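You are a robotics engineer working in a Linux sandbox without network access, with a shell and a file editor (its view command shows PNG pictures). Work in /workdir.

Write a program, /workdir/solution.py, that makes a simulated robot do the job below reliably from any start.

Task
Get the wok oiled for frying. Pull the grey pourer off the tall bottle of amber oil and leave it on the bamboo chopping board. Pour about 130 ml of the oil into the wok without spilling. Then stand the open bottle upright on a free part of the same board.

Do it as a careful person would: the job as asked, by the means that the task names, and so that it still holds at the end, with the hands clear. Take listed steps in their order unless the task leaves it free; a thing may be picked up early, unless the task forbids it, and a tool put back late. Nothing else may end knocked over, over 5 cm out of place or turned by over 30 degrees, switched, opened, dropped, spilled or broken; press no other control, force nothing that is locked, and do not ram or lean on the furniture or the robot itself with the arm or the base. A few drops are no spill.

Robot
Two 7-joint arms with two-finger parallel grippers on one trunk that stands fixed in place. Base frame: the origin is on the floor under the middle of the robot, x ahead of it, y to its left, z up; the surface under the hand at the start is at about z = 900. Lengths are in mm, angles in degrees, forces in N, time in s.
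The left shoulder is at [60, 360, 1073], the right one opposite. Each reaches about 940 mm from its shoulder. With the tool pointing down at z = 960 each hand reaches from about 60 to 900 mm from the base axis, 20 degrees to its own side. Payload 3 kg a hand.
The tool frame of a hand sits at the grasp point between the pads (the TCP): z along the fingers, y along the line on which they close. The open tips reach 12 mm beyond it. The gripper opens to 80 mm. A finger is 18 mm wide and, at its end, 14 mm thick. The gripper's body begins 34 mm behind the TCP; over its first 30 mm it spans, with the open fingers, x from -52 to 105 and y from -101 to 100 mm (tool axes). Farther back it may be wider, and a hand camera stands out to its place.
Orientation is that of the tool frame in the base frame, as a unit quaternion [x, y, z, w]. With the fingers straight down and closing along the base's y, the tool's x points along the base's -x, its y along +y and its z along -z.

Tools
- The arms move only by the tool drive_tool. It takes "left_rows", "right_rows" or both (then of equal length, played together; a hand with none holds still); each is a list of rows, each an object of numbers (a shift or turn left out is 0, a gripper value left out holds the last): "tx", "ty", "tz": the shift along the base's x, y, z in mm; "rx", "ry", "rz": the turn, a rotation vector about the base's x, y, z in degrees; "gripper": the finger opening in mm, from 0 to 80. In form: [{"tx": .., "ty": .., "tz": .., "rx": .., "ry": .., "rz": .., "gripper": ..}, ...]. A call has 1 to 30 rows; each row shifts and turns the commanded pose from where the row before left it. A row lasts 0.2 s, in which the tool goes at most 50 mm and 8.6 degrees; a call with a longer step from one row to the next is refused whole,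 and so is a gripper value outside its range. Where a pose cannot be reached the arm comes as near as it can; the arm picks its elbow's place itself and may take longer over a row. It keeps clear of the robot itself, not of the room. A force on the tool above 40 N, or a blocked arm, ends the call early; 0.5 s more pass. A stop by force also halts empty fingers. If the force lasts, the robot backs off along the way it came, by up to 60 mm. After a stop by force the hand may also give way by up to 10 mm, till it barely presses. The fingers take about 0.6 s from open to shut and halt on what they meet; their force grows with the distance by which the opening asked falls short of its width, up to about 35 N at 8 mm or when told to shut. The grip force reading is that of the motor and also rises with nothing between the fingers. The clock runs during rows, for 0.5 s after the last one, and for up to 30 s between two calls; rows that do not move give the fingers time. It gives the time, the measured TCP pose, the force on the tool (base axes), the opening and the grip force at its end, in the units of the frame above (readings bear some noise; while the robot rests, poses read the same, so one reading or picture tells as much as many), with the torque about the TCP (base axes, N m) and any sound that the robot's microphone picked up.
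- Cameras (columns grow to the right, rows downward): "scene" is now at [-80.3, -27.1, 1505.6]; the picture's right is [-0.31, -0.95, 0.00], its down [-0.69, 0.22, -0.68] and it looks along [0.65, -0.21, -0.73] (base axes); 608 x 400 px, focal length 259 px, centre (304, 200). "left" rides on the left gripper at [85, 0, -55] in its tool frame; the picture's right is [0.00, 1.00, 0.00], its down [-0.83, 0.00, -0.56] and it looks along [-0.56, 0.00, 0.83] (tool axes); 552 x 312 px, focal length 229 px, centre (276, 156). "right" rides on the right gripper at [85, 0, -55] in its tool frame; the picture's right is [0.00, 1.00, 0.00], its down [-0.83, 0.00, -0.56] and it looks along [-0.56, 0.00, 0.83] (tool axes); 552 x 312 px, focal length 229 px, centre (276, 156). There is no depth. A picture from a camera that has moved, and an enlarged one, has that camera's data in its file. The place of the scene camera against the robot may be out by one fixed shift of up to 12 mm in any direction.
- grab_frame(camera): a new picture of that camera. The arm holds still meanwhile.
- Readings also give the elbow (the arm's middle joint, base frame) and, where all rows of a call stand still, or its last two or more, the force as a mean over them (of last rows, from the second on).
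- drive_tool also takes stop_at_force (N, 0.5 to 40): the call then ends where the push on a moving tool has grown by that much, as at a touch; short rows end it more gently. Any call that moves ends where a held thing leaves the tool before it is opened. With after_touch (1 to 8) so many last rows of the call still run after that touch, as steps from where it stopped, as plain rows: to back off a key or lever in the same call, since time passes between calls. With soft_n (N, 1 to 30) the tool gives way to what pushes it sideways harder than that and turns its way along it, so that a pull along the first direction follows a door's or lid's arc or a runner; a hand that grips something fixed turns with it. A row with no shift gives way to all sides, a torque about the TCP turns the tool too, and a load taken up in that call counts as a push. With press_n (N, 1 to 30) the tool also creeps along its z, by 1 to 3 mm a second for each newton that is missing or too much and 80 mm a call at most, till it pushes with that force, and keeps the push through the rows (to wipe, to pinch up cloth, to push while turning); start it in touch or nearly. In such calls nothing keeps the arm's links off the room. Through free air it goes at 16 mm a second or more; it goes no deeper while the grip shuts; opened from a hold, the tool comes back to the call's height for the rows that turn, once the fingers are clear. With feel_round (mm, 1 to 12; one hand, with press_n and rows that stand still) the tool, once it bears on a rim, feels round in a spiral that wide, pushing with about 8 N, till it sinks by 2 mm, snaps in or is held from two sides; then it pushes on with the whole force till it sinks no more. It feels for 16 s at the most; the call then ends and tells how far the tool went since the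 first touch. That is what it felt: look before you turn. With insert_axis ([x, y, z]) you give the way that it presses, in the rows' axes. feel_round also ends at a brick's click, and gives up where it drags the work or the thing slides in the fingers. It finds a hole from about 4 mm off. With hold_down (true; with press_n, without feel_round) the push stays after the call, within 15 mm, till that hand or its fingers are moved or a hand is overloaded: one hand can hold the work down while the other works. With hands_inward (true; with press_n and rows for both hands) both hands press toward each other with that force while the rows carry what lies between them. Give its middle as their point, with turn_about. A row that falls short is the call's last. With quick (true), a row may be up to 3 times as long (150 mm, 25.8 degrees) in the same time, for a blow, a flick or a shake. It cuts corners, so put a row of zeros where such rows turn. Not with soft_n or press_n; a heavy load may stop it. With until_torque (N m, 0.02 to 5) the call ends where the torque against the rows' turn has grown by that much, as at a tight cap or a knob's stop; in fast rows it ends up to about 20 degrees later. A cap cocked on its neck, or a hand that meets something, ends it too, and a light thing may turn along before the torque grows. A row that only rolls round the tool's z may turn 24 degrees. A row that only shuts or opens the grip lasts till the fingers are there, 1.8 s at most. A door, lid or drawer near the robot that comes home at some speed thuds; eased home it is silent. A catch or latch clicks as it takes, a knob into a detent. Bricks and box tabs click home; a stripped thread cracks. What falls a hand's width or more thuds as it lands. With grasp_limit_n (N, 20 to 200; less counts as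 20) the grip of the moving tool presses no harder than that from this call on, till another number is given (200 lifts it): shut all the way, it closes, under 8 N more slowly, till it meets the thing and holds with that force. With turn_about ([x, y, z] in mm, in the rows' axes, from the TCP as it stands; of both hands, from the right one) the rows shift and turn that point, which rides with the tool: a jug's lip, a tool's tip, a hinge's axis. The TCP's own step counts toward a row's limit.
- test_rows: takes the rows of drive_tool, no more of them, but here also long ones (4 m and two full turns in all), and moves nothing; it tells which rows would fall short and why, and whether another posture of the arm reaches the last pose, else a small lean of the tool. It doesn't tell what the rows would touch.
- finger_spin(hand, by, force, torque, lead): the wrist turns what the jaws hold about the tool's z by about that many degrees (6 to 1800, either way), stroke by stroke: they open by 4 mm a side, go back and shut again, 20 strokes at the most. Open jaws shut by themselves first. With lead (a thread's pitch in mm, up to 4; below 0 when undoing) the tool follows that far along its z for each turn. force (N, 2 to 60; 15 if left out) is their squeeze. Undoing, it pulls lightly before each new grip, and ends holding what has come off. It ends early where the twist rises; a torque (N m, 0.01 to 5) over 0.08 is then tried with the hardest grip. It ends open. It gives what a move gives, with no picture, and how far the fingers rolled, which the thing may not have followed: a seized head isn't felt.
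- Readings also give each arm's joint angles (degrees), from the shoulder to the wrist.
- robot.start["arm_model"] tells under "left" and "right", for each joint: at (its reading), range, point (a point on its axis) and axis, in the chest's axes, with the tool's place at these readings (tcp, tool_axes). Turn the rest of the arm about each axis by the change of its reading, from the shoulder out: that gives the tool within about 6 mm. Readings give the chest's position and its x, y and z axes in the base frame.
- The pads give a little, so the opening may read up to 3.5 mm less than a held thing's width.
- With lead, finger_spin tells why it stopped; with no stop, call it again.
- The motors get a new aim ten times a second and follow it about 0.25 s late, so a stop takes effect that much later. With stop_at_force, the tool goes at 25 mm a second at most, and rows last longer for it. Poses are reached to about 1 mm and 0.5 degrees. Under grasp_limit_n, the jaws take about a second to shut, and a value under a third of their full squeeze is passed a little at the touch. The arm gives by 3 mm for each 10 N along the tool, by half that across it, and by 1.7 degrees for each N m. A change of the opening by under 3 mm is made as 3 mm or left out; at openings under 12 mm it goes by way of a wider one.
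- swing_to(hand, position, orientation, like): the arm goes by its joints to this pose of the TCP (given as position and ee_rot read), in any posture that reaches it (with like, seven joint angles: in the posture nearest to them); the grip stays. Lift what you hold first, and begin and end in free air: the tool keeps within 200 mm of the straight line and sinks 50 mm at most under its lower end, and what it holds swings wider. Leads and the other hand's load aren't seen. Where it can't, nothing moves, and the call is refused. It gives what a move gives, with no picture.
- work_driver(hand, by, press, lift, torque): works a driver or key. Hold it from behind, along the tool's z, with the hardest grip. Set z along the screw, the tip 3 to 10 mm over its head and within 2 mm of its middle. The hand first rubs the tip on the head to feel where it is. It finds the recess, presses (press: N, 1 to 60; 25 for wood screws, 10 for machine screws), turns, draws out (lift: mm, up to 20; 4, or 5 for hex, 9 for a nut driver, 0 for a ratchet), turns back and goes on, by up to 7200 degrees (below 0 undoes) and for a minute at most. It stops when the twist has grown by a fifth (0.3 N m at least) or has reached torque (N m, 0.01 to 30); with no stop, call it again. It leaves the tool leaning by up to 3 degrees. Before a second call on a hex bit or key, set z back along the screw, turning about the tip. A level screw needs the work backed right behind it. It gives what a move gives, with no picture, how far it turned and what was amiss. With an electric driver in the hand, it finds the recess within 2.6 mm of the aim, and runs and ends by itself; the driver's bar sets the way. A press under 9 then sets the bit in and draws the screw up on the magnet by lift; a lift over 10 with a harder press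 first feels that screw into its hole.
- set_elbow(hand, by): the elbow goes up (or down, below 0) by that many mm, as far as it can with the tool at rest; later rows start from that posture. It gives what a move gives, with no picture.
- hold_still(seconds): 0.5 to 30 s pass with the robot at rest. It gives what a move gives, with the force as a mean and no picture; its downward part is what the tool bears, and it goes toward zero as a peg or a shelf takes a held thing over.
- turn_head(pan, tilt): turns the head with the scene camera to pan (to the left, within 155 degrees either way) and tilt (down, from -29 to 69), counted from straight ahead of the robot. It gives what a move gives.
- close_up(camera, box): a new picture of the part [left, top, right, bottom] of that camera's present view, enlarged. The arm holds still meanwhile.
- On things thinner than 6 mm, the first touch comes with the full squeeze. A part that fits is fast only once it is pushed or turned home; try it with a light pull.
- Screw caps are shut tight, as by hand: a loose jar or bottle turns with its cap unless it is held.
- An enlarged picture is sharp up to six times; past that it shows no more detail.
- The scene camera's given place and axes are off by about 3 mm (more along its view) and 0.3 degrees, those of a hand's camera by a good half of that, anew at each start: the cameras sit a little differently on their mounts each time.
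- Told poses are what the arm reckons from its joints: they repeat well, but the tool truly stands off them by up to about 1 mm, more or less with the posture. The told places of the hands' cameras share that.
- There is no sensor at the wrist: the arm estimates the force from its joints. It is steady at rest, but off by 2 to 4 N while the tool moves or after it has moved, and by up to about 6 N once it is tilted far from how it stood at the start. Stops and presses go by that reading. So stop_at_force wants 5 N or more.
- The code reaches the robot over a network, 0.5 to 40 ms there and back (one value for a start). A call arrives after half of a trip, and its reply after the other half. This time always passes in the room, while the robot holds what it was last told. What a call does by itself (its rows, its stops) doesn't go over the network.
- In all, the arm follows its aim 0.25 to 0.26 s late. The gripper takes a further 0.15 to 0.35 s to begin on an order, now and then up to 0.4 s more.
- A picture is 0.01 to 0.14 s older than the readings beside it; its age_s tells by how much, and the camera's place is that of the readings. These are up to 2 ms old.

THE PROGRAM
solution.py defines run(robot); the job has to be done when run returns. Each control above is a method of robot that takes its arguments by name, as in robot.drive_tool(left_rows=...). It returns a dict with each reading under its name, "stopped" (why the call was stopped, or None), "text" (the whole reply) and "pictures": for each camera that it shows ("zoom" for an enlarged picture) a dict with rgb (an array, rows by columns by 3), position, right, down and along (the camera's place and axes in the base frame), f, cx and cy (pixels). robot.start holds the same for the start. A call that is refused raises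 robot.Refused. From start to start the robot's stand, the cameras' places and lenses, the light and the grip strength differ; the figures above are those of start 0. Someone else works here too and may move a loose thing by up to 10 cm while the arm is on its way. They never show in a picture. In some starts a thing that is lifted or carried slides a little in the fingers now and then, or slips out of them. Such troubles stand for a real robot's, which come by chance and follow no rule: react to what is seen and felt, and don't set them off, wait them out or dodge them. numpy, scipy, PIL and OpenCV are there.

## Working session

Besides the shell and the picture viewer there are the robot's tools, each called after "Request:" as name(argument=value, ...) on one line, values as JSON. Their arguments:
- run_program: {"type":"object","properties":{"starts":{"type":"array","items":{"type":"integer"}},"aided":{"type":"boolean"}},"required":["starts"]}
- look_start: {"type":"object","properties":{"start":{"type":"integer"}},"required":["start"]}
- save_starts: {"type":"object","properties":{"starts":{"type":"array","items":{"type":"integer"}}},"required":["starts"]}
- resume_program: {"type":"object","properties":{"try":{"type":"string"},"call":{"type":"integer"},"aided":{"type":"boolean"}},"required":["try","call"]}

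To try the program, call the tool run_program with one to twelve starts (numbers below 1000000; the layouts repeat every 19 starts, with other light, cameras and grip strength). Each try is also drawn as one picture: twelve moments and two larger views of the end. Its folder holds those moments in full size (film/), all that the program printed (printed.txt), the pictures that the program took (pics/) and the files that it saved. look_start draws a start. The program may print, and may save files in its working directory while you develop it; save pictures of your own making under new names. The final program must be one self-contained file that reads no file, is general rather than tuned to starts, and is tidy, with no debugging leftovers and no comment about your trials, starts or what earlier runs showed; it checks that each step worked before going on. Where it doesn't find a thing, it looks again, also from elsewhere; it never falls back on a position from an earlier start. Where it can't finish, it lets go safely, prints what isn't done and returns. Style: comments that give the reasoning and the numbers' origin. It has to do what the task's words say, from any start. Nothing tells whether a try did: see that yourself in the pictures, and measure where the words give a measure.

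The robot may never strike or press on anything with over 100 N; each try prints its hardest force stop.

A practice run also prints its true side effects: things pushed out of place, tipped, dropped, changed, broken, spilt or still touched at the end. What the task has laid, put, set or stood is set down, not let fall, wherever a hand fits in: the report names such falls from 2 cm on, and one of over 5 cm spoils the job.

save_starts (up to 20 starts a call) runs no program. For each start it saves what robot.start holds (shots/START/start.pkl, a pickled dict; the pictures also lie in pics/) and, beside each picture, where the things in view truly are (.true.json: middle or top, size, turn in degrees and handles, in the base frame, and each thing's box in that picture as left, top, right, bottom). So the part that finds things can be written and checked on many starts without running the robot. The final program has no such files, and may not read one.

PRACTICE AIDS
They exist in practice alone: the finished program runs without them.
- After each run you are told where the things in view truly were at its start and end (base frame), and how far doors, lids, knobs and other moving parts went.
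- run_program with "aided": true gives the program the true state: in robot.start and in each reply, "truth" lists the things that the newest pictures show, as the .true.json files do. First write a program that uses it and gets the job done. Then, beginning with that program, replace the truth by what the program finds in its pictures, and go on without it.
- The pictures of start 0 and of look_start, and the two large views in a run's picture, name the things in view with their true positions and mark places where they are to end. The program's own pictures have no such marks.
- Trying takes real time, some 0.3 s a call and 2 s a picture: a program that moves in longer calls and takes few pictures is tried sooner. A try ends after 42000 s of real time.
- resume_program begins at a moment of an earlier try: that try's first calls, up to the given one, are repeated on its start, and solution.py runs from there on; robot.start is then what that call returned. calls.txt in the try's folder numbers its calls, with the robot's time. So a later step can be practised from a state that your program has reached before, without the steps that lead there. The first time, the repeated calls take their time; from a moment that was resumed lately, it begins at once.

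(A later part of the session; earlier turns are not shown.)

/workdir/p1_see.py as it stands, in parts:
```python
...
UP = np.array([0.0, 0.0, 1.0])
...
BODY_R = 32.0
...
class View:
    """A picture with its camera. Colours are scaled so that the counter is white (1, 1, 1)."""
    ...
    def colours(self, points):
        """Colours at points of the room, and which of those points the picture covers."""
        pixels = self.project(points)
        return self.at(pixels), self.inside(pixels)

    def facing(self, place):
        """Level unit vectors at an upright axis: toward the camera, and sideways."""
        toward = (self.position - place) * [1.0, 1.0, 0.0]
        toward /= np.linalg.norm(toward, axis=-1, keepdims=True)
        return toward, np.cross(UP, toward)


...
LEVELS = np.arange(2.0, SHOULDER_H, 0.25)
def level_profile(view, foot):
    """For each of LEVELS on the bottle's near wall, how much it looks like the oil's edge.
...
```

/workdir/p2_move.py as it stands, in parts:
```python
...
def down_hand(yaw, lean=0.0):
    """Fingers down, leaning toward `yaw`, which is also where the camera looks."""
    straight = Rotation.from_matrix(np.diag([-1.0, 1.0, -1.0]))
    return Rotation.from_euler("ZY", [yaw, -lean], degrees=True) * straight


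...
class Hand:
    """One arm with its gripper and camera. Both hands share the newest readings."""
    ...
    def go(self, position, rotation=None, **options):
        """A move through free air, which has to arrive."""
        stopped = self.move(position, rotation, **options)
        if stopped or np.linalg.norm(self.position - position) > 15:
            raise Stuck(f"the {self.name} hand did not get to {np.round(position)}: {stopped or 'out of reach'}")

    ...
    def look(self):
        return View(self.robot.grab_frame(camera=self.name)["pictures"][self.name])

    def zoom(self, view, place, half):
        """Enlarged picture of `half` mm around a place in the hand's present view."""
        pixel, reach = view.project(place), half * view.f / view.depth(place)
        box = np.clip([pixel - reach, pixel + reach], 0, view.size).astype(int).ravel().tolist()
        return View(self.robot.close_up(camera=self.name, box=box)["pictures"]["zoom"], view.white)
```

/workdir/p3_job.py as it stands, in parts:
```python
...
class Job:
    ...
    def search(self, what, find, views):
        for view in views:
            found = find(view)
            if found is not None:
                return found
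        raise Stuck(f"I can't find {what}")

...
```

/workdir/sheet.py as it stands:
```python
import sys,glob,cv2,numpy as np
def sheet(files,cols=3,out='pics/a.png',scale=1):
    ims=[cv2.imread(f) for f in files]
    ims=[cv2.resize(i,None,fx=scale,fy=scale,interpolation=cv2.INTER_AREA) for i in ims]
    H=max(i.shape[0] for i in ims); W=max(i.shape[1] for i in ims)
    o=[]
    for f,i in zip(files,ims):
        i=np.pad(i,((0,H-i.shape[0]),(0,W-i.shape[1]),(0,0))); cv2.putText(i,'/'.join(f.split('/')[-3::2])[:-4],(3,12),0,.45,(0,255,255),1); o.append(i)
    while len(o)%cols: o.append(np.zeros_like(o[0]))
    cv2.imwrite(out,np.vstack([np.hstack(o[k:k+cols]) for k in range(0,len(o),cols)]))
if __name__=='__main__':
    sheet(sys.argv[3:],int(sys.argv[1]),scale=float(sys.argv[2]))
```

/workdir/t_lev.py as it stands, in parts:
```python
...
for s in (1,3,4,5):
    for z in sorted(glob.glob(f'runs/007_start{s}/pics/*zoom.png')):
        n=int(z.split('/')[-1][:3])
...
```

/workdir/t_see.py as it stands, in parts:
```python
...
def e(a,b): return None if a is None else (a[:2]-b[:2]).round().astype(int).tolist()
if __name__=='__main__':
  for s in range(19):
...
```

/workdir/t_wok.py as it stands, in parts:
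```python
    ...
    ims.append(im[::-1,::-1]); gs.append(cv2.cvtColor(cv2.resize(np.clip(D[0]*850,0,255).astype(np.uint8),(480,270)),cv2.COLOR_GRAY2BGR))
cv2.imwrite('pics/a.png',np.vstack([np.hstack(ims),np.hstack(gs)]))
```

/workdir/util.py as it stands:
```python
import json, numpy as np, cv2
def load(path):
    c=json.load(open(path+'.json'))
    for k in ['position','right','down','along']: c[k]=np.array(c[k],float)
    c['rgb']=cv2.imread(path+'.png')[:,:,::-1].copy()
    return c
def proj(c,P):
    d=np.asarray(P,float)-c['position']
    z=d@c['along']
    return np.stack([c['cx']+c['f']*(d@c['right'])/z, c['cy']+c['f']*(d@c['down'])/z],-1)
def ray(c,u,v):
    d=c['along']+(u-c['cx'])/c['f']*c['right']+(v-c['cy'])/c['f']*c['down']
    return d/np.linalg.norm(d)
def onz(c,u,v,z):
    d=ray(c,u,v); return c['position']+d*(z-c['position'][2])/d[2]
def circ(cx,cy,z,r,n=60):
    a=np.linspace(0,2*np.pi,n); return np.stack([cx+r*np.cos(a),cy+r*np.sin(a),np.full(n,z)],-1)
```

Request:
run_program(starts=[0,2,3,4,7,8])

```text
start 0: the program ran to its end; ended at 155 s after 95 calls; force stops 0; side effects: none; picture: runs/009_start0/film.png
truly, at the start (base frame, mm): oil bottle middle [840.0, -50.0, 1013.0], turned -90.0 degrees; wok middle [490.0, -421.0, 1016.0], turned -148.0 degrees; bamboo chopping board middle [780.0, 260.0, 909.0], turned -90.0 degrees; pourer lid middle [840.0, -55.0, 1156.0], turned to -0.0 degrees (shut 0.0, open 75.0); oil pourer middle [840.0, -50.0, 1140.0], turned -90.0 degrees; dial middle [660.0, -115.0, 948.0], turned to 0.0 degrees (shut 0.0, open 355.0); kitchen timer middle [660.0, -115.0, 917.0], turned -90.0 degrees; bottle cap middle [880.0, -135.0, 1053.0], turned -100.0 degrees
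truly, at the end (base frame, mm): oil bottle middle [682.0, 103.0, 1031.0], turned -88.0 degrees; wok middle [490.0, -421.0, 1016.0], turned -148.0 degrees; bamboo chopping board middle [780.0, 260.0, 909.0], turned -90.0 degrees; dip dish middle [660.0, -25.0, 920.0], turned -90.0 degrees; dial middle [660.0, -115.0, 948.0], turned to 0.0 degrees (shut 0.0, open 355.0); carrot stick middle [708.0, 223.0, 929.0], turned 20.0 degrees; carrot stick middle [720.0, 213.0, 920.0], turned 2.0 degrees; carrot stick middle [724.0, 224.0, 925.0], turned -4.0 degrees; carrot stick middle [722.0, 219.0, 920.0], turned -2.0 degrees; carrot stick middle [730.0, 234.0, 932.0], turned 26.0 degrees; carrot stick middle [712.0, 237.0, 924.0], turned -5.0 degrees; carrot stick middle [724.0, 230.0, 925.0], turned -6.0 degrees; kitchen timer middle [660.0, -115.0, 917.0], turned -90.0 degrees; carrot stick middle [727.0, 242.0, 931.0], turned 22.0 degrees; carrot stick middle [746.0, 203.0, 920.0], turned 23.0 degrees; carrot stick middle [723.0, 242.0, 926.0], turned -10.0 degrees
truly, parts that move: pourer lid turns from 0 (shut) to 75 (open) degrees: -0 at the start, -0 to -0 on the way, -0 at the end; dial turns from 0 (shut) to 355 (open) degrees: 0 at the start, 0 to 0 on the way, 0 at the end
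5 find_board  900.0 -> board[775.5 274.5] 
5 find_wok  900.0 -> [ 540. -375. 1037.] 
7 free_counter  900.0 [532.  72.] -> [531.  71. 900.] 
11 locate_bottle  left False -> [842.  -53.2 900. ] 
13 locate_bottle  left False -> [841.2 -52.1 900. ] 
14 locate_bottle  left True -> [839.6 -49.1 902.6] 
18 grip left 0 -> None [ 838.8  -49.  1005.6] 63.4
26 touch_down left 985.0 -> True [ 531.9   70.4 1005. ] 63.4
28 grip left 80 -> None [ 532.    70.4 1005. ] 80.1
42 locate_bottle  right False -> [529.2  69.6 900. ] 
44 locate_bottle  right True -> [528.   70.  901.4] 
46 agreed_level [..] -> None best 76.5 0.173 rival 104.75 0.009
47 agreed_level [..] -> 75.8 best 75.5 0.159 rival 117.5 0.032
49 locate_bottle  right True -> [528.6  69.6 901.1] 
53 grip right 0 -> None [ 529.2   69.1 1004.5] 62.2
58 grip left 56 -> None [ 527.7   70.6 1209.5] 55.9
63 grip left 0 -> None [ 528.4   70.4 1140.9] 26.2
   65.7 heard: pop
70 find_board  900.0 -> board[778.5 304.5] 
75 touch_down left 922.0 -> True [797.9 435.2 932. ] 26.5
77 grip left 56 -> None [797.9 435.2 932. ] 56.4
81 tilt_to_keep 68.9 -> 95.5 
86 find_wok_past_bottle  [ 540. -375. 1037.] -> [ 540. -375. 1037.] 
  TILT 95.59
125 touch_down right 985.0 -> True [ 531.5   70.8 1012.7] 62.1
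126 grip right 80 -> None [ 531.2   69.8 1012.6] 80.1
129 locate_bottle  right False -> [532.6  71.  900. ] 
131 locate_bottle  right True -> [531.4  72.  901. ] 
133 agreed_level [..] -> None best 27.5 0.077 rival 83.0 0.009
134 agreed_level [..] -> 27.8 best 27.25 0.090 rival 117.75 0.026
Poured about 131 ml.
137 find_board  900.0 -> board[777. 261.] 
140 locate_bottle  right True -> [531.4  71.7 901.1] 
143 grip right 0 -> None [ 531.5   71.6 1005.2] 62.1
150 touch_down right 1003.0 -> True [ 677.9  102.6 1023.4] 62.1
152 grip right 80 -> None [ 677.9  102.6 1023.3] 80.1
153 locate_bottle  right True -> [677.9 103.2 919.5] 
end 154.8

start 2: the program ran to its end; ended at 161 s after 103 calls; force stops 0; side effects: none; picture: runs/009_start2/film.png
truly, at the start (base frame, mm): oil bottle middle [840.0, 50.0, 1013.0], turned -90.0 degrees; wok middle [490.0, -321.0, 1016.0], turned -148.0 degrees; bamboo chopping board middle [780.0, 360.0, 909.0], turned -90.0 degrees; pourer lid middle [840.0, 45.0, 1156.0], turned to -0.0 degrees (shut 0.0, open 75.0); oil pourer middle [840.0, 50.0, 1140.0], turned -90.0 degrees; carrot stick middle [708.0, 323.0, 929.0], turned 20.0 degrees; dip dish middle [660.0, 75.0, 920.0], turned -90.0 degrees; carrot stick middle [730.0, 334.0, 932.0], turned 26.0 degrees; carrot stick middle [712.0, 337.0, 924.0], turned -5.0 degrees; carrot stick middle [720.0, 313.0, 920.0], turned 2.0 degrees; carrot stick middle [727.0, 342.0, 931.0], turned 22.0 degrees; carrot stick middle [724.0, 324.0, 925.0], turned -4.0 degrees; carrot stick middle [722.0, 319.0, 920.0], turned -2.0 degrees; carrot stick middle [723.0, 342.0, 926.0], turned -10.0 degrees; carrot stick middle [722.0, 348.0, 925.0], turned -11.0 degrees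; carrot stick middle [717.0, 356.0, 924.0], turned -15.0 degrees
truly, at the end (base frame, mm): oil bottle middle [681.0, 201.0, 1031.0], turned -87.0 degrees; wok middle [490.0, -321.0, 1016.0], turned -148.0 degrees; bamboo chopping board middle [780.0, 360.0, 909.0], turned -90.0 degrees; dip dish middle [660.0, 75.0, 920.0], turned -90.0 degrees; dial middle [660.0, -15.0, 948.0], turned to 0.0 degrees (shut 0.0, open 355.0); carrot stick middle [708.0, 323.0, 929.0], turned 20.0 degrees; carrot stick middle [720.0, 313.0, 920.0], turned 2.0 degrees; carrot stick middle [724.0, 324.0, 925.0], turned -4.0 degrees; carrot stick middle [730.0, 334.0, 932.0], turned 26.0 degrees; carrot stick middle [722.0, 319.0, 920.0], turned -2.0 degrees; carrot stick middle [712.0, 337.0, 924.0], turned -5.0 degrees; carrot stick middle [724.0, 330.0, 925.0], turned -6.0 degrees; kitchen timer middle [660.0, -15.0, 917.0], turned -90.0 degrees; carrot stick middle [727.0, 342.0, 931.0], turned 22.0 degrees; carrot stick middle [746.0, 303.0, 920.0], turned 23.0 degrees; carrot stick middle [723.0, 342.0, 926.0], turned -10.0 degrees
truly, parts that move: pourer lid turns from 0 (shut) to 75 (open) degrees: -0 at the start, -0 to -0 on the way, -0 at the end; dial turns from 0 (shut) to 355 (open) degrees: 0 at the start, 0 to 0 on the way, 0 at the end
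4 find_board  900.0 -> board[786.2 361.5] 
4 find_wok  900.0 -> [ 555. -280. 1037.] 
4 free_counter  900.0 [540.5 156.5] -> [539.5 155.5 900. ] 
9 locate_bottle  left False -> [841.4  50.  900. ] 
10 locate_bottle  left False -> [842.1  48.8 900. ] 
12 locate_bottle  left True -> [840.2  50.6 902.1] 
15 grip left 0 -> None [ 840.2   50.9 1004.1] 63.3
24 touch_down left 985.0 -> True [ 539.7  155.4 1003.9] 63.3
25 grip left 80 -> None [ 539.7  155.4 1004. ] 79.9
38 locate_bottle  right False -> [543.8 156.7 900. ] 
40 locate_bottle  right True -> [544.5 155.7 899.2] 
42 agreed_level [..] -> None best 69.75 0.142 rival 59.75 0.018
43 agreed_level [..] -> 70.0 best 70.0 0.120 rival 117.5 0.048
45 locate_bottle  right True -> [543.5 155.7 900. ] 
49 grip right 0 -> None [ 542.7  154.9 1005.1] 62.4
53 grip left 56 -> None [ 546.6  155.5 1210.6] 56.0
57 grip left 0 -> None [ 547.   155.5 1140.9] 26.3
   59.5 heard: pop
63 find_board  900.0 -> board[781.5 396. ] 
69 touch_down left 922.0 -> True [801.  534.  932.2] 26.5
70 grip left 56 -> None [801.  533.9 932.4] 55.4
74 tilt_to_keep 53.2 -> 97.0 
  STOP 76.1 stopped in row 8 (right hand): the held thing left the tool; the commanded pose is now the measured one
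78 grip right 80 -> None [ 543.   154.3 1141.8] 79.9
80 after_slip  right 15.0 -> None 
81 locate_bottle  right False -> [536.8 156.7 900. ] 
83 locate_bottle  right True -> [536.1 157.1 899.6] 
86 grip right 0 -> None [ 536.2  157.4 1005.1] 62.6
92 find_wok_past_bottle  [ 555. -280. 1037.] -> [ 550. -270. 1037.] 
  TILT 96.92
130 touch_down right 985.0 -> True [ 539.8  155.5 1005.1] 62.2
131 grip right 80 -> None [ 539.8  155.5 1005.1] 79.9
134 locate_bottle  right False -> [543.6 155.8 900. ] 
136 locate_bottle  right True -> [543.6 156.5 899.4] 
138 agreed_level [..] -> None best 21.25 0.084 rival 88.25 0.012
139 agreed_level [..] -> 21.0 best 20.5 0.088 rival 117.5 0.053
Poured about 134 ml.
143 find_board  900.0 -> board[781.5 360. ] 
146 locate_bottle  right True -> [543.4 156.5 900. ] 
150 grip right 0 -> None [ 544.3  156.5 1005.5] 62.2
156 touch_down right 1003.0 -> True [ 684.   201.6 1023.4] 62.2
158 grip right 80 -> None [ 683.8  201.6 1023.5] 79.9
159 locate_bottle  right True -> [685.2 202.1 917.6] 
end 160.8

start 3: the program ran to its end; ended at 152 s after 93 calls; force stops 0; side effects: none; picture: runs/009_start3/film.png
truly, at the start (base frame, mm): oil bottle middle [790.0, 0.0, 1013.0], turned -90.0 degrees; wok middle [440.0, -371.0, 1016.0], turned -148.0 degrees; bamboo chopping board middle [730.0, 310.0, 909.0], turned -90.0 degrees; pourer lid middle [790.0, -5.0, 1156.0], turned to -0.0 degrees (shut 0.0, open 75.0); oil pourer middle [790.0, 0.0, 1140.0], turned -90.0 degrees; carrot stick middle [658.0, 273.0, 929.0], turned 20.0 degrees; carrot stick middle [680.0, 284.0, 932.0], turned 26.0 degrees; carrot stick middle [677.0, 292.0, 931.0], turned 22.0 degrees; carrot stick middle [662.0, 287.0, 924.0], turned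 -5.0 degrees; carrot stick middle [674.0, 274.0, 925.0], turned -4.0 degrees; carrot stick middle [674.0, 280.0, 925.0], turned -6.0 degrees; carrot stick middle [670.0, 263.0, 920.0], turned 2.0 degrees; carrot stick middle [673.0, 292.0, 926.0], turned -10.0 degrees; carrot stick middle [672.0, 298.0, 925.0], turned -11.0 degrees; carrot stick middle [672.0, 269.0, 920.0], turned -2.0 degrees; carrot stick middle [667.0, 306.0, 924.0], turned -15.0 degrees
truly, at the end (base frame, mm): oil bottle middle [633.0, 153.0, 1031.0], turned -89.0 degrees; wok middle [440.0, -371.0, 1016.0], turned -148.0 degrees; bamboo chopping board middle [730.0, 310.0, 909.0], turned -90.0 degrees; dip dish middle [610.0, 25.0, 920.0], turned -90.0 degrees; dial middle [610.0, -65.0, 948.0], turned to 0.0 degrees (shut 0.0, open 355.0); carrot stick middle [658.0, 273.0, 929.0], turned 20.0 degrees; carrot stick middle [670.0, 263.0, 920.0], turned 2.0 degrees; carrot stick middle [674.0, 274.0, 925.0], turned -4.0 degrees; carrot stick middle [680.0, 284.0, 932.0], turned 26.0 degrees; carrot stick middle [672.0, 269.0, 920.0], turned -2.0 degrees; carrot stick middle [662.0, 287.0, 924.0], turned -5.0 degrees; carrot stick middle [674.0, 280.0, 925.0], turned -6.0 degrees; carrot stick middle [677.0, 292.0, 931.0], turned 22.0 degrees; kitchen timer middle [610.0, -65.0, 917.0], turned -90.0 degrees; carrot stick middle [696.0, 253.0, 920.0], turned 23.0 degrees; carrot stick middle [673.0, 292.0, 926.0], turned -10.0 degrees
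truly, parts that move: pourer lid turns from 0 (shut) to 75 (open) degrees: -0 at the start, -0 to -0 on the way, -0 at the end; dial turns from 0 (shut) to 355 (open) degrees: 0 at the start, 0 to 0 on the way, 0 at the end
4 find_board  900.0 -> board[735. 312.] 
4 find_wok  900.0 -> [ 500. -330. 1037.] 
4 free_counter  900.0 [493. 111.] -> [492. 110. 900.] 
9 locate_bottle  left False -> [790.    0.8 900. ] 
10 locate_bottle  left False -> [789.7   0.5 900. ] 
12 locate_bottle  left True -> [789.8  -0.3 898.9] 
15 grip left 0 -> None [ 789.6   -0.8 1004.6] 63.5
24 touch_down left 985.0 -> True [ 492.   109.6 1004.8] 63.5
25 grip left 80 -> None [ 491.9  109.6 1004.8] 80.0
39 locate_bottle  right False -> [492.4 111.5 900. ] 
40 locate_bottle  right True -> [491.9 111.7 900. ] 
42 agreed_level [..] -> None best 66.0 0.198 rival 60.75 0.010
43 agreed_level [..] -> 65.8 best 65.75 0.157 rival 117.5 0.053
46 locate_bottle  right True -> [492.  111.8 899.8] 
49 grip right 0 -> None [ 492.6  111.6 1005.2] 62.6
55 grip left 56 -> None [ 489.8  112.5 1209.3] 55.9
59 grip left 0 -> None [ 490.5  112.3 1140.3] 26.2
   61.9 heard: pop
66 find_board  900.0 -> board[729. 348.] 
72 touch_down left 922.0 -> True [753.2 482.5 931.4] 26.2
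73 grip left 56 -> None [753.2 482.5 931.4] 56.1
77 tilt_to_keep 41.6 -> 98.8 
83 find_wok_past_bottle  [ 500. -330. 1037.] -> [ 500. -320. 1037.] 
  TILT 98.41
122 touch_down right 985.0 -> True [ 492.7  110.3 1005.1] 62.3
123 grip right 80 -> None [ 492.6  110.3 1005.1] 80.0
126 locate_bottle  right False -> [491.4 110.6 900. ] 
127 locate_bottle  right True -> [491.  110.7 900.1] 
129 agreed_level [..] -> None best 17.25 0.064 rival 86.25 0.016
130 agreed_level [..] -> 17.2 best 16.75 0.083 rival 117.5 0.058
Poured about 133 ml.
134 find_board  900.0 -> board[729.  310.5] 
137 locate_bottle  right True -> [491.1 110.4 900.3] 
140 grip right 0 -> None [ 490.9  109.9 1004.8] 62.3
147 touch_down right 1003.0 -> True [ 632.2  153.8 1023. ] 62.3
149 grip right 80 -> None [ 632.2  153.8 1023. ] 80.0
150 locate_bottle  right True -> [631.8 153.8 917.9] 
end 152.1

start 4: the program ran to its end; ended at 149 s after 93 calls; force stops 0; side effects: none; picture: runs/009_start4/film.png
truly, at the start (base frame, mm): oil bottle middle [840.0, -50.0, 1013.0], turned -90.0 degrees; wok middle [490.0, -421.0, 1016.0], turned -148.0 degrees; bamboo chopping board middle [780.0, 260.0, 909.0], turned -90.0 degrees; pourer lid middle [840.0, -55.0, 1156.0], turned to -0.0 degrees (shut 0.0, open 75.0); oil pourer middle [840.0, -50.0, 1140.0], turned -90.0 degrees; dial middle [660.0, -115.0, 948.0], turned to 0.0 degrees (shut 0.0, open 355.0); bottle cap middle [880.0, -135.0, 1053.0], turned -100.0 degrees; kitchen timer middle [660.0, -115.0, 917.0], turned -90.0 degrees; wooden spatula middle [775.0, -205.0, 906.0], turned 1.0 degrees; teaspoon middle [745.0, -80.0, 907.0], turned -86.0 degrees; soy sauce bottle middle [880.0, -135.0, 979.0], turned -100.0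 degrees
truly, at the end (base frame, mm): oil bottle middle [686.0, 96.0, 1031.0], turned -88.0 degrees; wok middle [490.0, -421.0, 1016.0], turned -148.0 degrees; bamboo chopping board middle [780.0, 260.0, 909.0], turned -90.0 degrees; dip dish middle [660.0, -25.0, 920.0], turned -90.0 degrees; dial middle [660.0, -115.0, 948.0], turned to 0.0 degrees (shut 0.0, open 355.0); carrot stick middle [708.0, 223.0, 929.0], turned 20.0 degrees; carrot stick middle [720.0, 213.0, 920.0], turned 2.0 degrees; kitchen timer middle [660.0, -115.0, 917.0], turned -90.0 degrees; carrot stick middle [724.0, 224.0, 925.0], turned -4.0 degrees; carrot stick middle [722.0, 219.0, 920.0], turned -2.0 degrees; carrot stick middle [731.0, 234.0, 932.0], turned 26.0 degrees; carrot stick middle [712.0, 237.0, 924.0], turned -5.0 degrees; carrot stick middle [724.0, 230.0, 925.0], turned -6.0 degrees; carrot stick middle [746.0, 203.0, 920.0], turned 23.0 degrees; carrot stick middle [727.0, 242.0, 931.0], turned 22.0 degrees; carrot stick middle [723.0, 242.0, 926.0], turned -10.0 degrees
truly, parts that move: pourer lid turns from 0 (shut) to 75 (open) degrees: -0 at the start, -0 to -0 on the way, -0 at the end; dial turns from 0 (shut) to 355 (open) degrees: 0 at the start, 0 to 0 on the way, 0 at the end
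4 find_board  900.0 -> board[786.  262.5] 
4 find_wok  900.0 -> [ 550. -385. 1037.] 
4 free_counter  900.0 [541.  60.] -> [540.  59. 900.] 
9 locate_bottle  left False -> [841.1 -51.4 900. ] 
10 locate_bottle  left False -> [840.3 -50.5 900. ] 
12 locate_bottle  left True -> [840.2 -49.1 901.2] 
15 grip left 0 -> None [ 840.6  -48.8 1005.1] 63.2
24 touch_down left 985.0 -> True [ 540.4   58.4 1006.4] 62.9
25 grip left 80 -> None [ 539.7   58.3 1006.7] 79.9
38 locate_bottle  right False -> [541.9  57.5 900. ] 
40 locate_bottle  right True -> [541.7  57.3 900.5] 
42 agreed_level [..] -> None best 73.75 0.185 rival 102.5 0.016
43 agreed_level [..] -> 74.0 best 74.25 0.177 rival 117.75 0.042
46 locate_bottle  right True -> [541.9  57.4 900.4] 
50 grip right 0 -> None [ 541.9   57.6 1005.6] 62.1
54 grip left 56 -> None [ 542.6   54.7 1210.2] 55.9
58 grip left 0 -> None [ 543.    54.5 1140.4] 25.9
   60.6 heard: pop
65 find_board  900.0 -> board[784.5 297. ] 
70 touch_down left 922.0 -> True [800.9 434.3 931.4] 25.9
72 grip left 56 -> None [800.9 434.3 931.5] 55.9
76 tilt_to_keep 64.1 -> 95.9 
82 find_wok_past_bottle  [ 550. -385. 1037.] -> [ 545. -375. 1037.] 
  TILT 96.16
120 touch_down right 985.0 -> True [ 541.1   58.7 1005.6] 62.1
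121 grip right 80 -> None [ 540.6   58.6 1005.6] 79.9
124 locate_bottle  right False -> [541.   57.2 900. ] 
126 locate_bottle  right True -> [541.2  57.3 900.5] 
128 agreed_level [..] -> None best 21.75 0.058 rival 87.5 0.012
129 agreed_level [..] -> 21.8 best 21.5 0.106 rival 117.5 0.046
Poured about 143 ml.
132 find_board  900.0 -> board[784.5 258. ] 
135 locate_bottle  right True -> [541.   57.4 900.4] 
138 grip right 0 -> None [ 540.3   57.7 1004.8] 62.4
145 touch_down right 1003.0 -> True [ 687.6   96.3 1022.9] 62.1
146 grip right 80 -> None [ 687.4   96.3 1022.9] 79.9
148 locate_bottle  right True -> [688.6  94.7 918. ] 
end 149.5

start 7: the program ran to its end; ended at 149 s after 93 calls; force stops 0; side effects: none; picture: runs/009_start7/film.png
truly, at the start (base frame, mm): oil bottle middle [790.0, 0.0, 1013.0], turned -90.0 degrees; wok middle [440.0, -371.0, 1016.0], turned -148.0 degrees; bamboo chopping board middle [730.0, 310.0, 909.0], turned -90.0 degrees; pourer lid middle [790.0, -5.0, 1156.0], turned to -0.0 degrees (shut 0.0, open 75.0); oil pourer middle [790.0, 0.0, 1140.0], turned -90.0 degrees; carrot stick middle [658.0, 273.0, 929.0], turned 20.0 degrees; carrot stick middle [680.0, 284.0, 932.0], turned 26.0 degrees; carrot stick middle [677.0, 292.0, 931.0], turned 22.0 degrees; carrot stick middle [662.0, 287.0, 924.0], turned -5.0 degrees; carrot stick middle [674.0, 321.0, 931.0], turned -12.0 degrees; carrot stick middle [674.0, 274.0, 925.0], turned -4.0 degrees; carrot stick middle [674.0, 280.0, 925.0], turned -6.0 degrees; carrot stick middle [673.0, 292.0, 926.0], turned -10.0 degrees; carrot stick middle [672.0, 298.0, 925.0], turned -11.0 degrees; carrot stick middle [667.0, 306.0, 924.0], turned -15.0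 degrees; carrot stick middle [678.0, 328.0, 931.0], turned -13.0 degrees
truly, at the end (base frame, mm): oil bottle middle [632.0, 151.0, 1031.0], turned -87.0 degrees; wok middle [440.0, -371.0, 1016.0], turned -148.0 degrees; bamboo chopping board middle [730.0, 310.0, 909.0], turned -90.0 degrees; dip dish middle [610.0, 25.0, 920.0], turned -90.0 degrees; dial middle [610.0, -65.0, 948.0], turned to 0.0 degrees (shut 0.0, open 355.0); carrot stick middle [658.0, 273.0, 929.0], turned 20.0 degrees; carrot stick middle [670.0, 263.0, 920.0], turned 2.0 degrees; carrot stick middle [674.0, 274.0, 925.0], turned -4.0 degrees; carrot stick middle [672.0, 269.0, 920.0], turned -2.0 degrees; carrot stick middle [680.0, 284.0, 932.0], turned 26.0 degrees; carrot stick middle [662.0, 287.0, 924.0], turned -5.0 degrees; kitchen timer middle [610.0, -65.0, 917.0], turned -90.0 degrees; carrot stick middle [674.0, 280.0, 925.0], turned -6.0 degrees; carrot stick middle [677.0, 292.0, 931.0], turned 22.0 degrees; carrot stick middle [696.0, 253.0, 920.0], turned 23.0 degrees; carrot stick middle [673.0, 292.0, 926.0], turned -10.0 degrees
truly, parts that move: pourer lid turns from 0 (shut) to 75 (open) degrees: -0 at the start, -0 to -0 on the way, -0 at the end; dial turns from 0 (shut) to 355 (open) degrees: 0 at the start, 0 to 0 on the way, 0 at the end
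4 find_board  900.0 -> board[727.5 319.5] 
4 find_wok  900.0 -> [ 495. -320. 1037.] 
4 free_counter  900.0 [484. 117.] -> [483. 116. 900.] 
9 locate_bottle  left False -> [789.3  -3.1 900. ] 
11 locate_bottle  left False -> [789.3  -1.6 900. ] 
12 locate_bottle  left True -> [788.7  -0.3 900.8] 
16 grip left 0 -> None [ 788.8    0.6 1005.5] 63.3
25 touch_down left 985.0 -> True [ 483.4  115.6 1005.4] 63.3
26 grip left 80 -> None [ 483.3  115.6 1005.5] 80.0
39 locate_bottle  right False -> [485.3 112.9 900. ] 
41 locate_bottle  right True -> [483.8 112.8 901.6] 
42 agreed_level [..] -> None best 65.75 0.193 rival 58.25 0.012
44 agreed_level [..] -> 65.5 best 65.5 0.158 rival 117.5 0.042
46 locate_bottle  right True -> [484.3 112.7 901.4] 
50 grip right 0 -> None [ 484.   112.3 1005.7] 62.3
54 grip left 56 -> None [ 485.1  107.  1209.9] 56.0
58 grip left 0 -> None [ 484.5  108.5 1140.9] 25.8
   60.8 heard: pop
65 find_board  900.0 -> board[730.5 351. ] 
70 touch_down left 922.0 -> True [750.4 483.  931.8] 25.8
72 grip left 56 -> None [750.4 483.  931.8] 55.9
76 tilt_to_keep 40.9 -> 98.9 
81 find_wok_past_bottle  [ 495. -320. 1037.] -> [ 495. -320. 1037.] 
  TILT 98.92
119 touch_down right 985.0 -> True [ 484.2  115.3 1005.6] 62.1
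121 grip right 80 -> None [ 483.3  115.1 1005.7] 80.0
124 locate_bottle  right False -> [485.6 112.4 900. ] 
125 locate_bottle  right True -> [485.2 112.5 901.3] 
127 agreed_level [..] -> None best 15.25 0.119 rival 10.0 0.029
128 agreed_level [..] -> 13.0 best 12.25 0.089 rival 117.5 0.034
Poured about 144 ml.
132 find_board  900.0 -> board[730.5 307.5] 
134 locate_bottle  right True -> [485.1 112.4 901.5] 
137 grip right 0 -> None [ 485.3  112.5 1005.2] 62.3
144 touch_down right 1003.0 -> True [ 632.8  151.3 1023.5] 62.3
145 grip right 80 -> None [ 632.5  150.7 1023.4] 80.0
147 locate_bottle  right True -> [632.5 149.4 919.9] 
end 148.5

start 8: the program ran to its end; ended at 3 s after 2 calls; force stops 1, the hardest at 40 N; side effects: none; picture: runs/009_start8/film.png
truly, at the start (base frame, mm): oil bottle middle [840.0, -50.0, 1013.0], turned -90.0 degrees; wok middle [490.0, -421.0, 1016.0], turned -148.0 degrees; bamboo chopping board middle [780.0, 260.0, 909.0], turned -90.0 degrees
truly, at the end (base frame, mm): oil bottle middle [840.0, -50.0, 1013.0], turned -90.0 degrees; wok middle [490.0, -421.0, 1016.0], turned -148.0 degrees; bamboo chopping board middle [780.0, 260.0, 909.0], turned -90.0 degrees
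  STOP 3.2 stopped in row 3 (right hand): the force on the tool passed its limit at 40 N (the readings are from after the stop); the commanded pose is now the me
Stopped: the right hand did not get to [ 420. -380. 1330.]: stopped in row 3 (right hand): the force on the tool passed its limit at 40 N (the readings are from after the stop); the commanded pose is now the measured one. Not done: pull the pourer off, leave the pourer on the board, pour the oil, stand the bottle on the board.
end 3.2
```

```bash
cd /workdir; cat runs/009_start8/calls.txt; python3 - <<'E'
import pickle
for s in range(19):
    d=pickle.load(open(f'shots/{s}/start.pkl','rb')); print(s,d['left_position'],d['left_elbow'],d['right_position'],d['right_ee_rot'],[round(x) for x in d['right_joint angles']],d['right_elbow'])
E
```

```text
1 2.3 s drive_tool
2 3.2 s drive_tool
0 [468.4, 124.6, 1354.5] [76.8, 337.0, 1398.1] [558.3, -253.6, 1299.3] [0.0, 1.0, 0.0, 0.0] [6, -7, 6, 93, 1, 94, 12] [103.1, -347.0, 1397.1]
1 [528.2, 323.5, 1347.2] [81.1, 357.1, 1399.0] [464.7, -139.0, 1329.7] [0.0, 1.0, -0.001, 0.0] [15, -14, 11, 95, 3, 98, 26] [58.0, -344.0, 1399.0]
2 [541.9, 219.5, 1300.0] [95.0, 345.9, 1397.0] [459.2, -156.5, 1310.7] [0.0, 1.0, 0.0, 0.0] [15, -17, 9, 102, 3, 96, 24] [39.9, -351.0, 1399.0]
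3 [562.1, 216.7, 1290.8] [113.0, 343.0, 1394.9] [367.0, -183.5, 1334.6] [0.0, 1.0, 0.001, 0.001] [16, -32, 8, 110, 5, 101, 24] [-37.8, -376.2, 1383.9]
4 [444.9, 194.9, 1352.8] [27.9, 354.1, 1398.0] [607.8, -302.5, 1276.6] [0.001, 1.0, -0.001, 0.0] [6, 0, 0, 88, 0, 92, 6] [141.0, -350.9, 1388.9]
5 [444.1, 272.4, 1368.6] [15.1, 360.0, 1396.8] [446.3, -190.5, 1331.2] [0.0, 1.0, 0.0, 0.0] [12, -21, 9, 102, 3, 99, 21] [21.9, -355.0, 1397.2]
6 [488.7, 226.8, 1317.9] [45.1, 349.0, 1399.0] [311.6, -125.0, 1343.5] [0.0, 1.0, 0.0, 0.0] [31, -33, 7, 109, 4, 103, 38] [-33.1, -403.9, 1383.1]
7 [596.3, 256.7, 1273.9] [134.1, 345.1, 1390.9] [301.6, -146.3, 1339.0] [-0.001, 1.0, 0.0, 0.0] [27, -37, 8, 113, 5, 104, 35] [-55.1, -407.0, 1375.0]
8 [442.3, 199.9, 1313.7] [11.0, 360.1, 1395.7] [447.2, -188.3, 1353.2] [0.0, 1.0, 0.0, -0.001] [12, -19, 9, 96, 3, 102, 21] [33.2, -353.0, 1398.0]
9 [494.9, 241.5, 1372.3] [72.0, 350.9, 1399.0] [311.6, -126.4, 1347.4] [0.0, 1.0, 0.0, 0.0] [32, -32, 7, 109, 4, 104, 39] [-30.9, -405.0, 1384.0]
10 [545.9, 302.3, 1371.2] [112.7, 352.9, 1395.0] [548.2, -212.3, 1266.0] [0.0, 1.0, 0.0, 0.0] [11, -8, 5, 99, 1, 89, 16] [94.0, -346.0, 1397.0]
11 [479.8, 248.3, 1347.1] [42.9, 352.9, 1398.9] [295.0, -161.1, 1355.2] [-0.001, 1.0, 0.0, -0.001] [25, -38, 8, 111, 5, 107, 33] [-61.0, -404.9, 1372.9]
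12 [573.4, 228.7, 1308.7] [126.9, 342.1, 1392.1] [548.5, -215.9, 1299.3] [-0.001, 1.0, 0.0, 0.0] [12, -7, 4, 93, 1, 94, 16] [100.9, -345.0, 1397.2]
13 [480.3, 183.6, 1334.0] [55.9, 343.8, 1398.9] [494.3, -186.2, 1322.3] [0.0, 1.0, 0.0, -0.001] [11, -13, 9, 96, 2, 97, 20] [65.0, -346.1, 1398.9]
14 [604.9, 253.5, 1306.2] [154.1, 342.1, 1385.2] [564.1, -310.9, 1305.1] [0.001, 1.0, -0.001, 0.001] [3, -7, 2, 92, 0, 95, 5] [102.1, -354.0, 1397.0]
15 [502.6, 279.1, 1316.5] [48.0, 352.0, 1398.9] [311.4, -125.7, 1359.4] [0.0, 1.0, -0.001, 0.0] [31, -32, 7, 106, 4, 105, 38] [-27.1, -400.1, 1384.9]
16 [458.3, 159.7, 1311.9] [40.1, 356.1, 1399.0] [462.3, -147.5, 1325.3] [0.0, 1.0, 0.0, 0.0] [18, -15, 8, 98, 2, 98, 26] [52.1, -350.1, 1399.0]
17 [450.9, 179.7, 1353.2] [38.9, 350.0, 1399.0] [313.3, -122.1, 1369.0] [0.0, 1.0, 0.0, 0.0] [31, -30, 7, 103, 4, 107, 39] [-20.9, -396.9, 1387.2]
18 [504.4, 167.5, 1352.3] [92.1, 335.9, 1397.0] [552.7, -207.2, 1322.3] [0.0, 1.0, 0.0, 0.0] [12, -4, 5, 86, 0, 98, 17] [116.1, -340.8, 1394.0]
```

View /workdir/runs/009_start8/film.png

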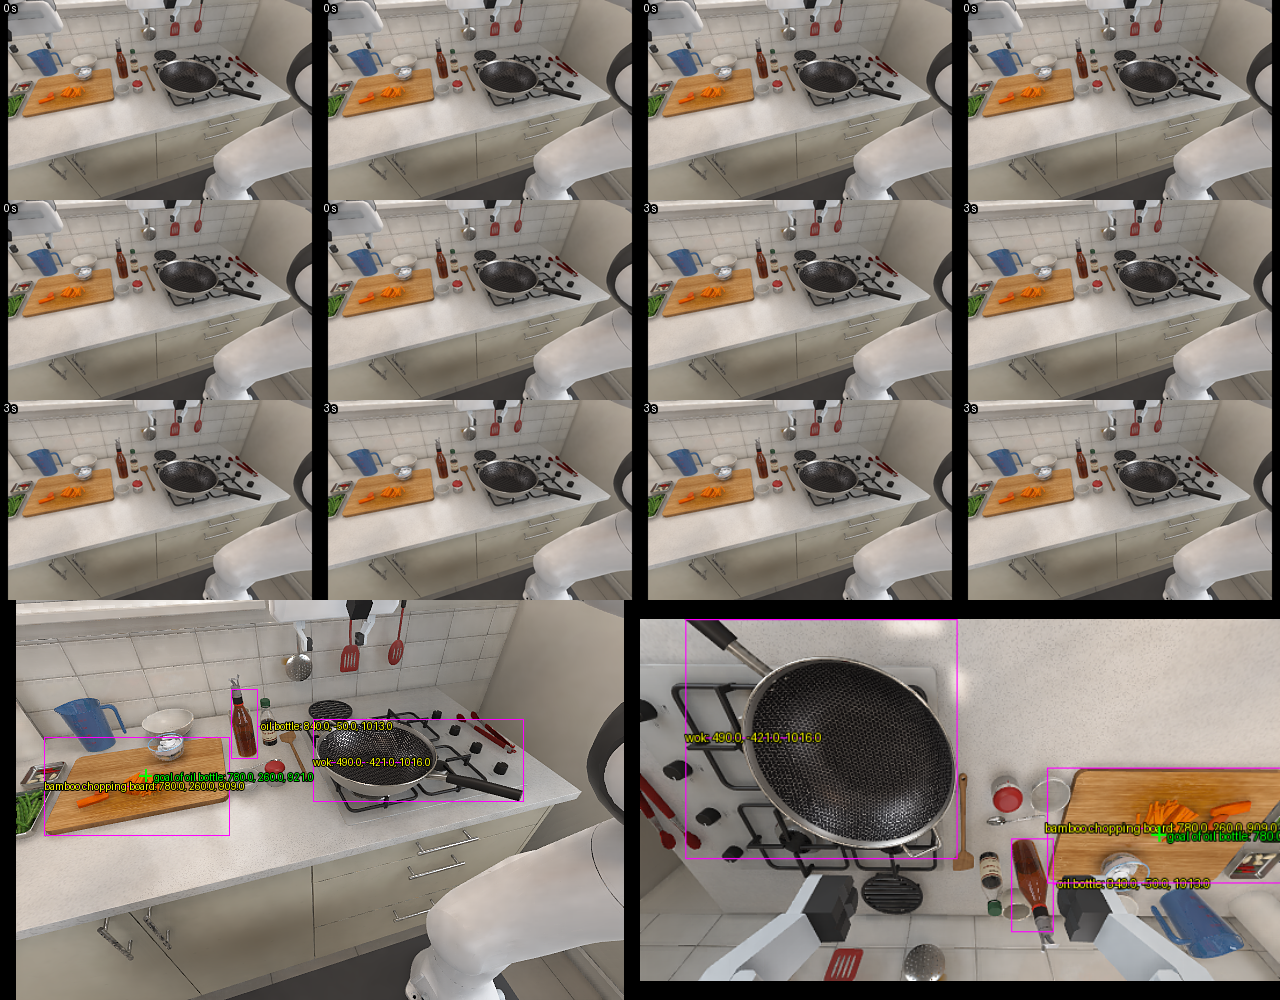

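```bash
cd /workdir; cat > t_lev2.py <<'E'
import sys,re,glob
from p1_see import *
from util import load
def cases(run):
    """(full view, zoom view, foot) for each level look of a run"""
    feet=[];last=None
    for l in open(run+'/printed.txt'):
        m=re.search(r'locate_bottle +right True -> \[(.*?)\]',l)
        if m: last=np.array(m.group(1).split(),float); last[2]=900
        if 'agreed_level' in l: feet.append(last)
    zs=sorted(glob.glob(run+'/pics/*zoom.png'))
    for z,f in zip(zs,feet):
        n=int(z.split('/')[-1][:3]); v=View(load(f'{run}/pics/{n-1:03d}_left'))
        yield View(load(z[:-4]),v.white),f,z
def unwrap(zv,foot,top=130,k=4):
    toward, side = zv.facing(foot)
    heights = np.arange(-5, top, 1/k); angles = np.linspace(-1.3, 1.3, 131)
    wall = (BODY_R - 1) * (np.outer(np.cos(angles), toward) + np.outer(np.sin(angles), side))
    rgb, seen = zv.colours(foot + wall[None] + heights[:, None, None] * UP)
    im=np.clip(rgb*380,0,255).astype(np.uint8)[::-1,:,::-1].copy()
    for h in range(0,top,10):
        y=int((top-h)*k); cv2.line(im,(0,y),(8,y),(0,255,0)); cv2.putText(im,str(h),(9,y+4),0,.35,(0,255,0))
    sc=level_profile(zv,foot)
    g=np.zeros((im.shape[0],45,3),np.uint8)
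    for a,b in zip(LEVELS,sc): cv2.circle(g,(int(12+b*180),int((top-a)*k)),0,(255,255,255))
    return np.hstack([im,g])
if __name__=='__main__':
    rows=[[],[]]
    for run in sys.argv[1:]:
        c=list(cases(run))
        rows[0]+=[unwrap(z,f,70,6) for z,f,_ in c[-2:]]
        rows[1]+=[cv2.resize(cv2.imread(n)[:260,170:380],(176,218)) for z,f,n in c[-2:]]
    cv2.imwrite('pics/a.png',np.vstack([np.hstack(r) for r in rows]))
E
python3 t_lev2.py runs/009_start{0,2,3,4,7}
```

```text
(no output)
```

View /workdir/pics/a.png

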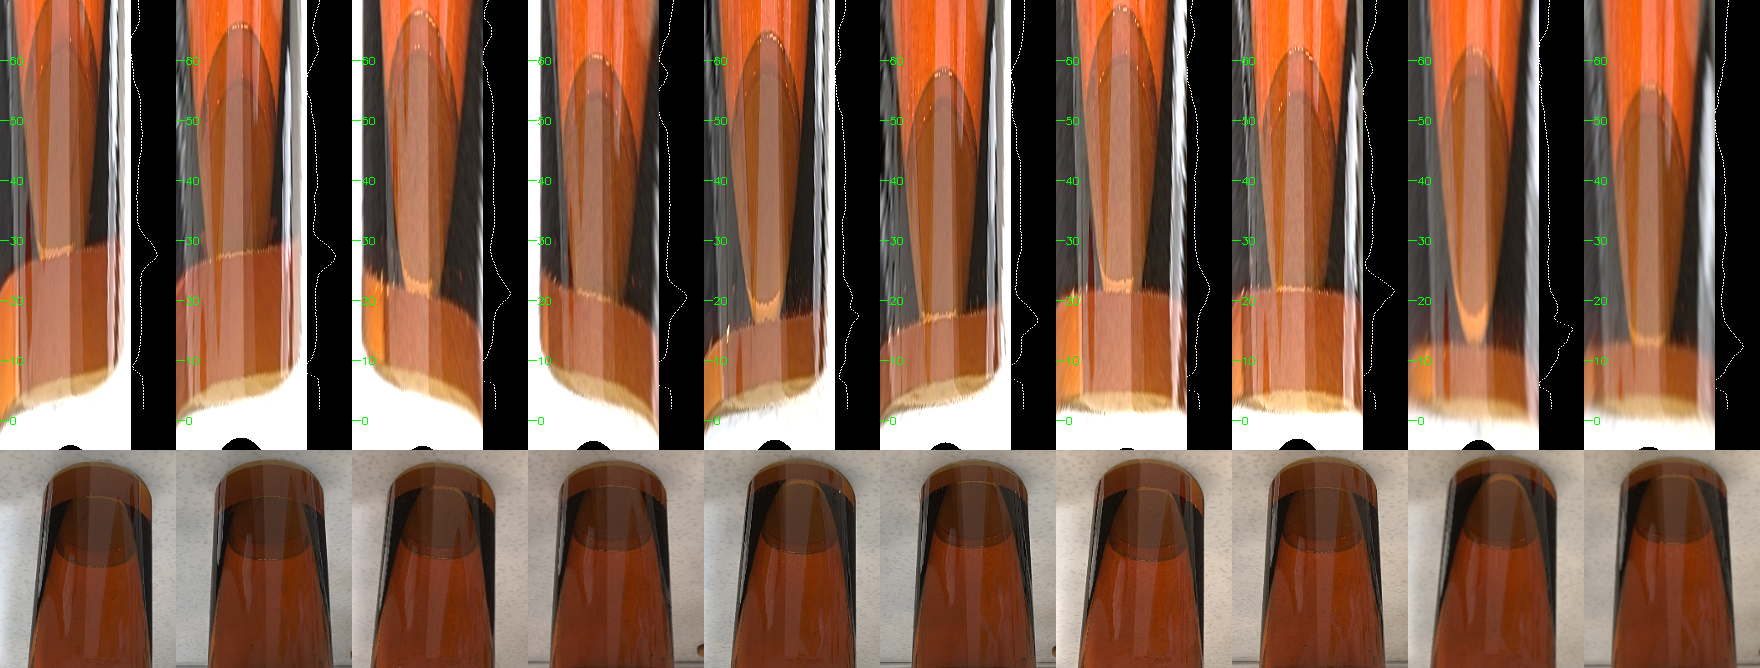

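```bash
cd /workdir; sed -n 14,24p runs/009_start0/calls.txt; cat > probe.py <<'E'

def run(robot):
    R=dict(robot.start); R.update(robot.hold_still(seconds=.5))
    r=Hand(robot,R,'right'); l=Hand(robot,R,'left')
    print(l.position,r.position)
    foot=np.array([531,70,900.])
    r.go(np.array([420,-380,1250.]))
    r.go(foot+[0,-200,260],down_hand(90,30))
    for o in ([0,-200,260],[0,-130,190],[0,-90,150]):
        r.go(foot+o,down_hand(90,30)); v=r.look(); r.zoom(v,foot+62*UP,75)
E
cat p1_see.py p2_move.py probe.py > solution.py
```

```text
14 16.1 s drive_tool
15 17.7 s drive_tool
16 19.0 s drive_tool
17 22.7 s drive_tool
18 23.9 s drive_tool
19 26.5 s drive_tool
20 28.0 s drive_tool
21 29.4 s drive_tool
22 30.7 s drive_tool
23 32.2 s drive_tool
24 36.7 s swing_to
```

Request:
resume_program(try="009_start0", call=24)

```text
start 0: the program ran to its end; ended at 46 s after 12 calls; force stops 0; side effects: none; picture: runs/010_start0/film.png
truly, at the start (base frame, mm): oil bottle middle [840.0, -50.0, 1013.0], turned -90.0 degrees; wok middle [490.0, -421.0, 1016.0], turned -148.0 degrees; bamboo chopping board middle [780.0, 260.0, 909.0], turned -90.0 degrees; pourer lid middle [840.0, -55.0, 1156.0], turned to -0.0 degrees (shut 0.0, open 75.0); oil pourer middle [840.0, -50.0, 1140.0], turned -90.0 degrees; dial middle [660.0, -115.0, 948.0], turned to 0.0 degrees (shut 0.0, open 355.0); kitchen timer middle [660.0, -115.0, 917.0], turned -90.0 degrees; bottle cap middle [880.0, -135.0, 1053.0], turned -100.0 degrees
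truly, at the end (base frame, mm): oil bottle middle [533.0, 69.0, 1013.0], turned -90.0 degrees; wok middle [490.0, -421.0, 1016.0], turned -148.0 degrees; bamboo chopping board middle [780.0, 260.0, 909.0], turned -90.0 degrees; oil pourer middle [533.0, 69.0, 1140.0], turned -90.0 degrees; pourer lid middle [533.0, 64.0, 1156.0], turned to -0.0 degrees (shut 0.0, open 75.0); dip dish middle [660.0, -25.0, 920.0], turned -90.0 degrees; dial middle [660.0, -115.0, 948.0], turned to 0.0 degrees (shut 0.0, open 355.0); kitchen timer middle [660.0, -115.0, 917.0], turned -90.0 degrees; teaspoon middle [745.0, -80.0, 907.0], turned -86.0 degrees; carrot stick middle [708.0, 223.0, 929.0], turned 20.0 degrees; carrot stick middle [720.0, 213.0, 920.0], turned 2.0 degrees; carrot stick middle [722.0, 219.0, 920.0], turned -2.0 degrees; carrot stick middle [724.0, 224.0, 925.0], turned -4.0 degrees; carrot stick middle [746.0, 203.0, 920.0], turned 23.0 degrees; carrot stick middle [712.0, 237.0, 924.0], turned -5.0 degrees; carrot stick middle [724.0, 230.0, 925.0], turned -6.0 degrees
truly, parts that move: pourer lid turns from 0 (shut) to 75 (open) degrees: -0 at the start, -0 to -0 on the way, -0 at the end; dial turns from 0 (shut) to 355 (open) degrees: 0 at the start, 0 to 0 on the way, 0 at the end
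[ 530.9  351.  1229.6] [ 420.6 -378.6 1329.8]
```

```bash
cd /workdir; python3 sheet.py 3 1.15 runs/010_start0/pics/*zoom.png
```

```text
(no output)
```

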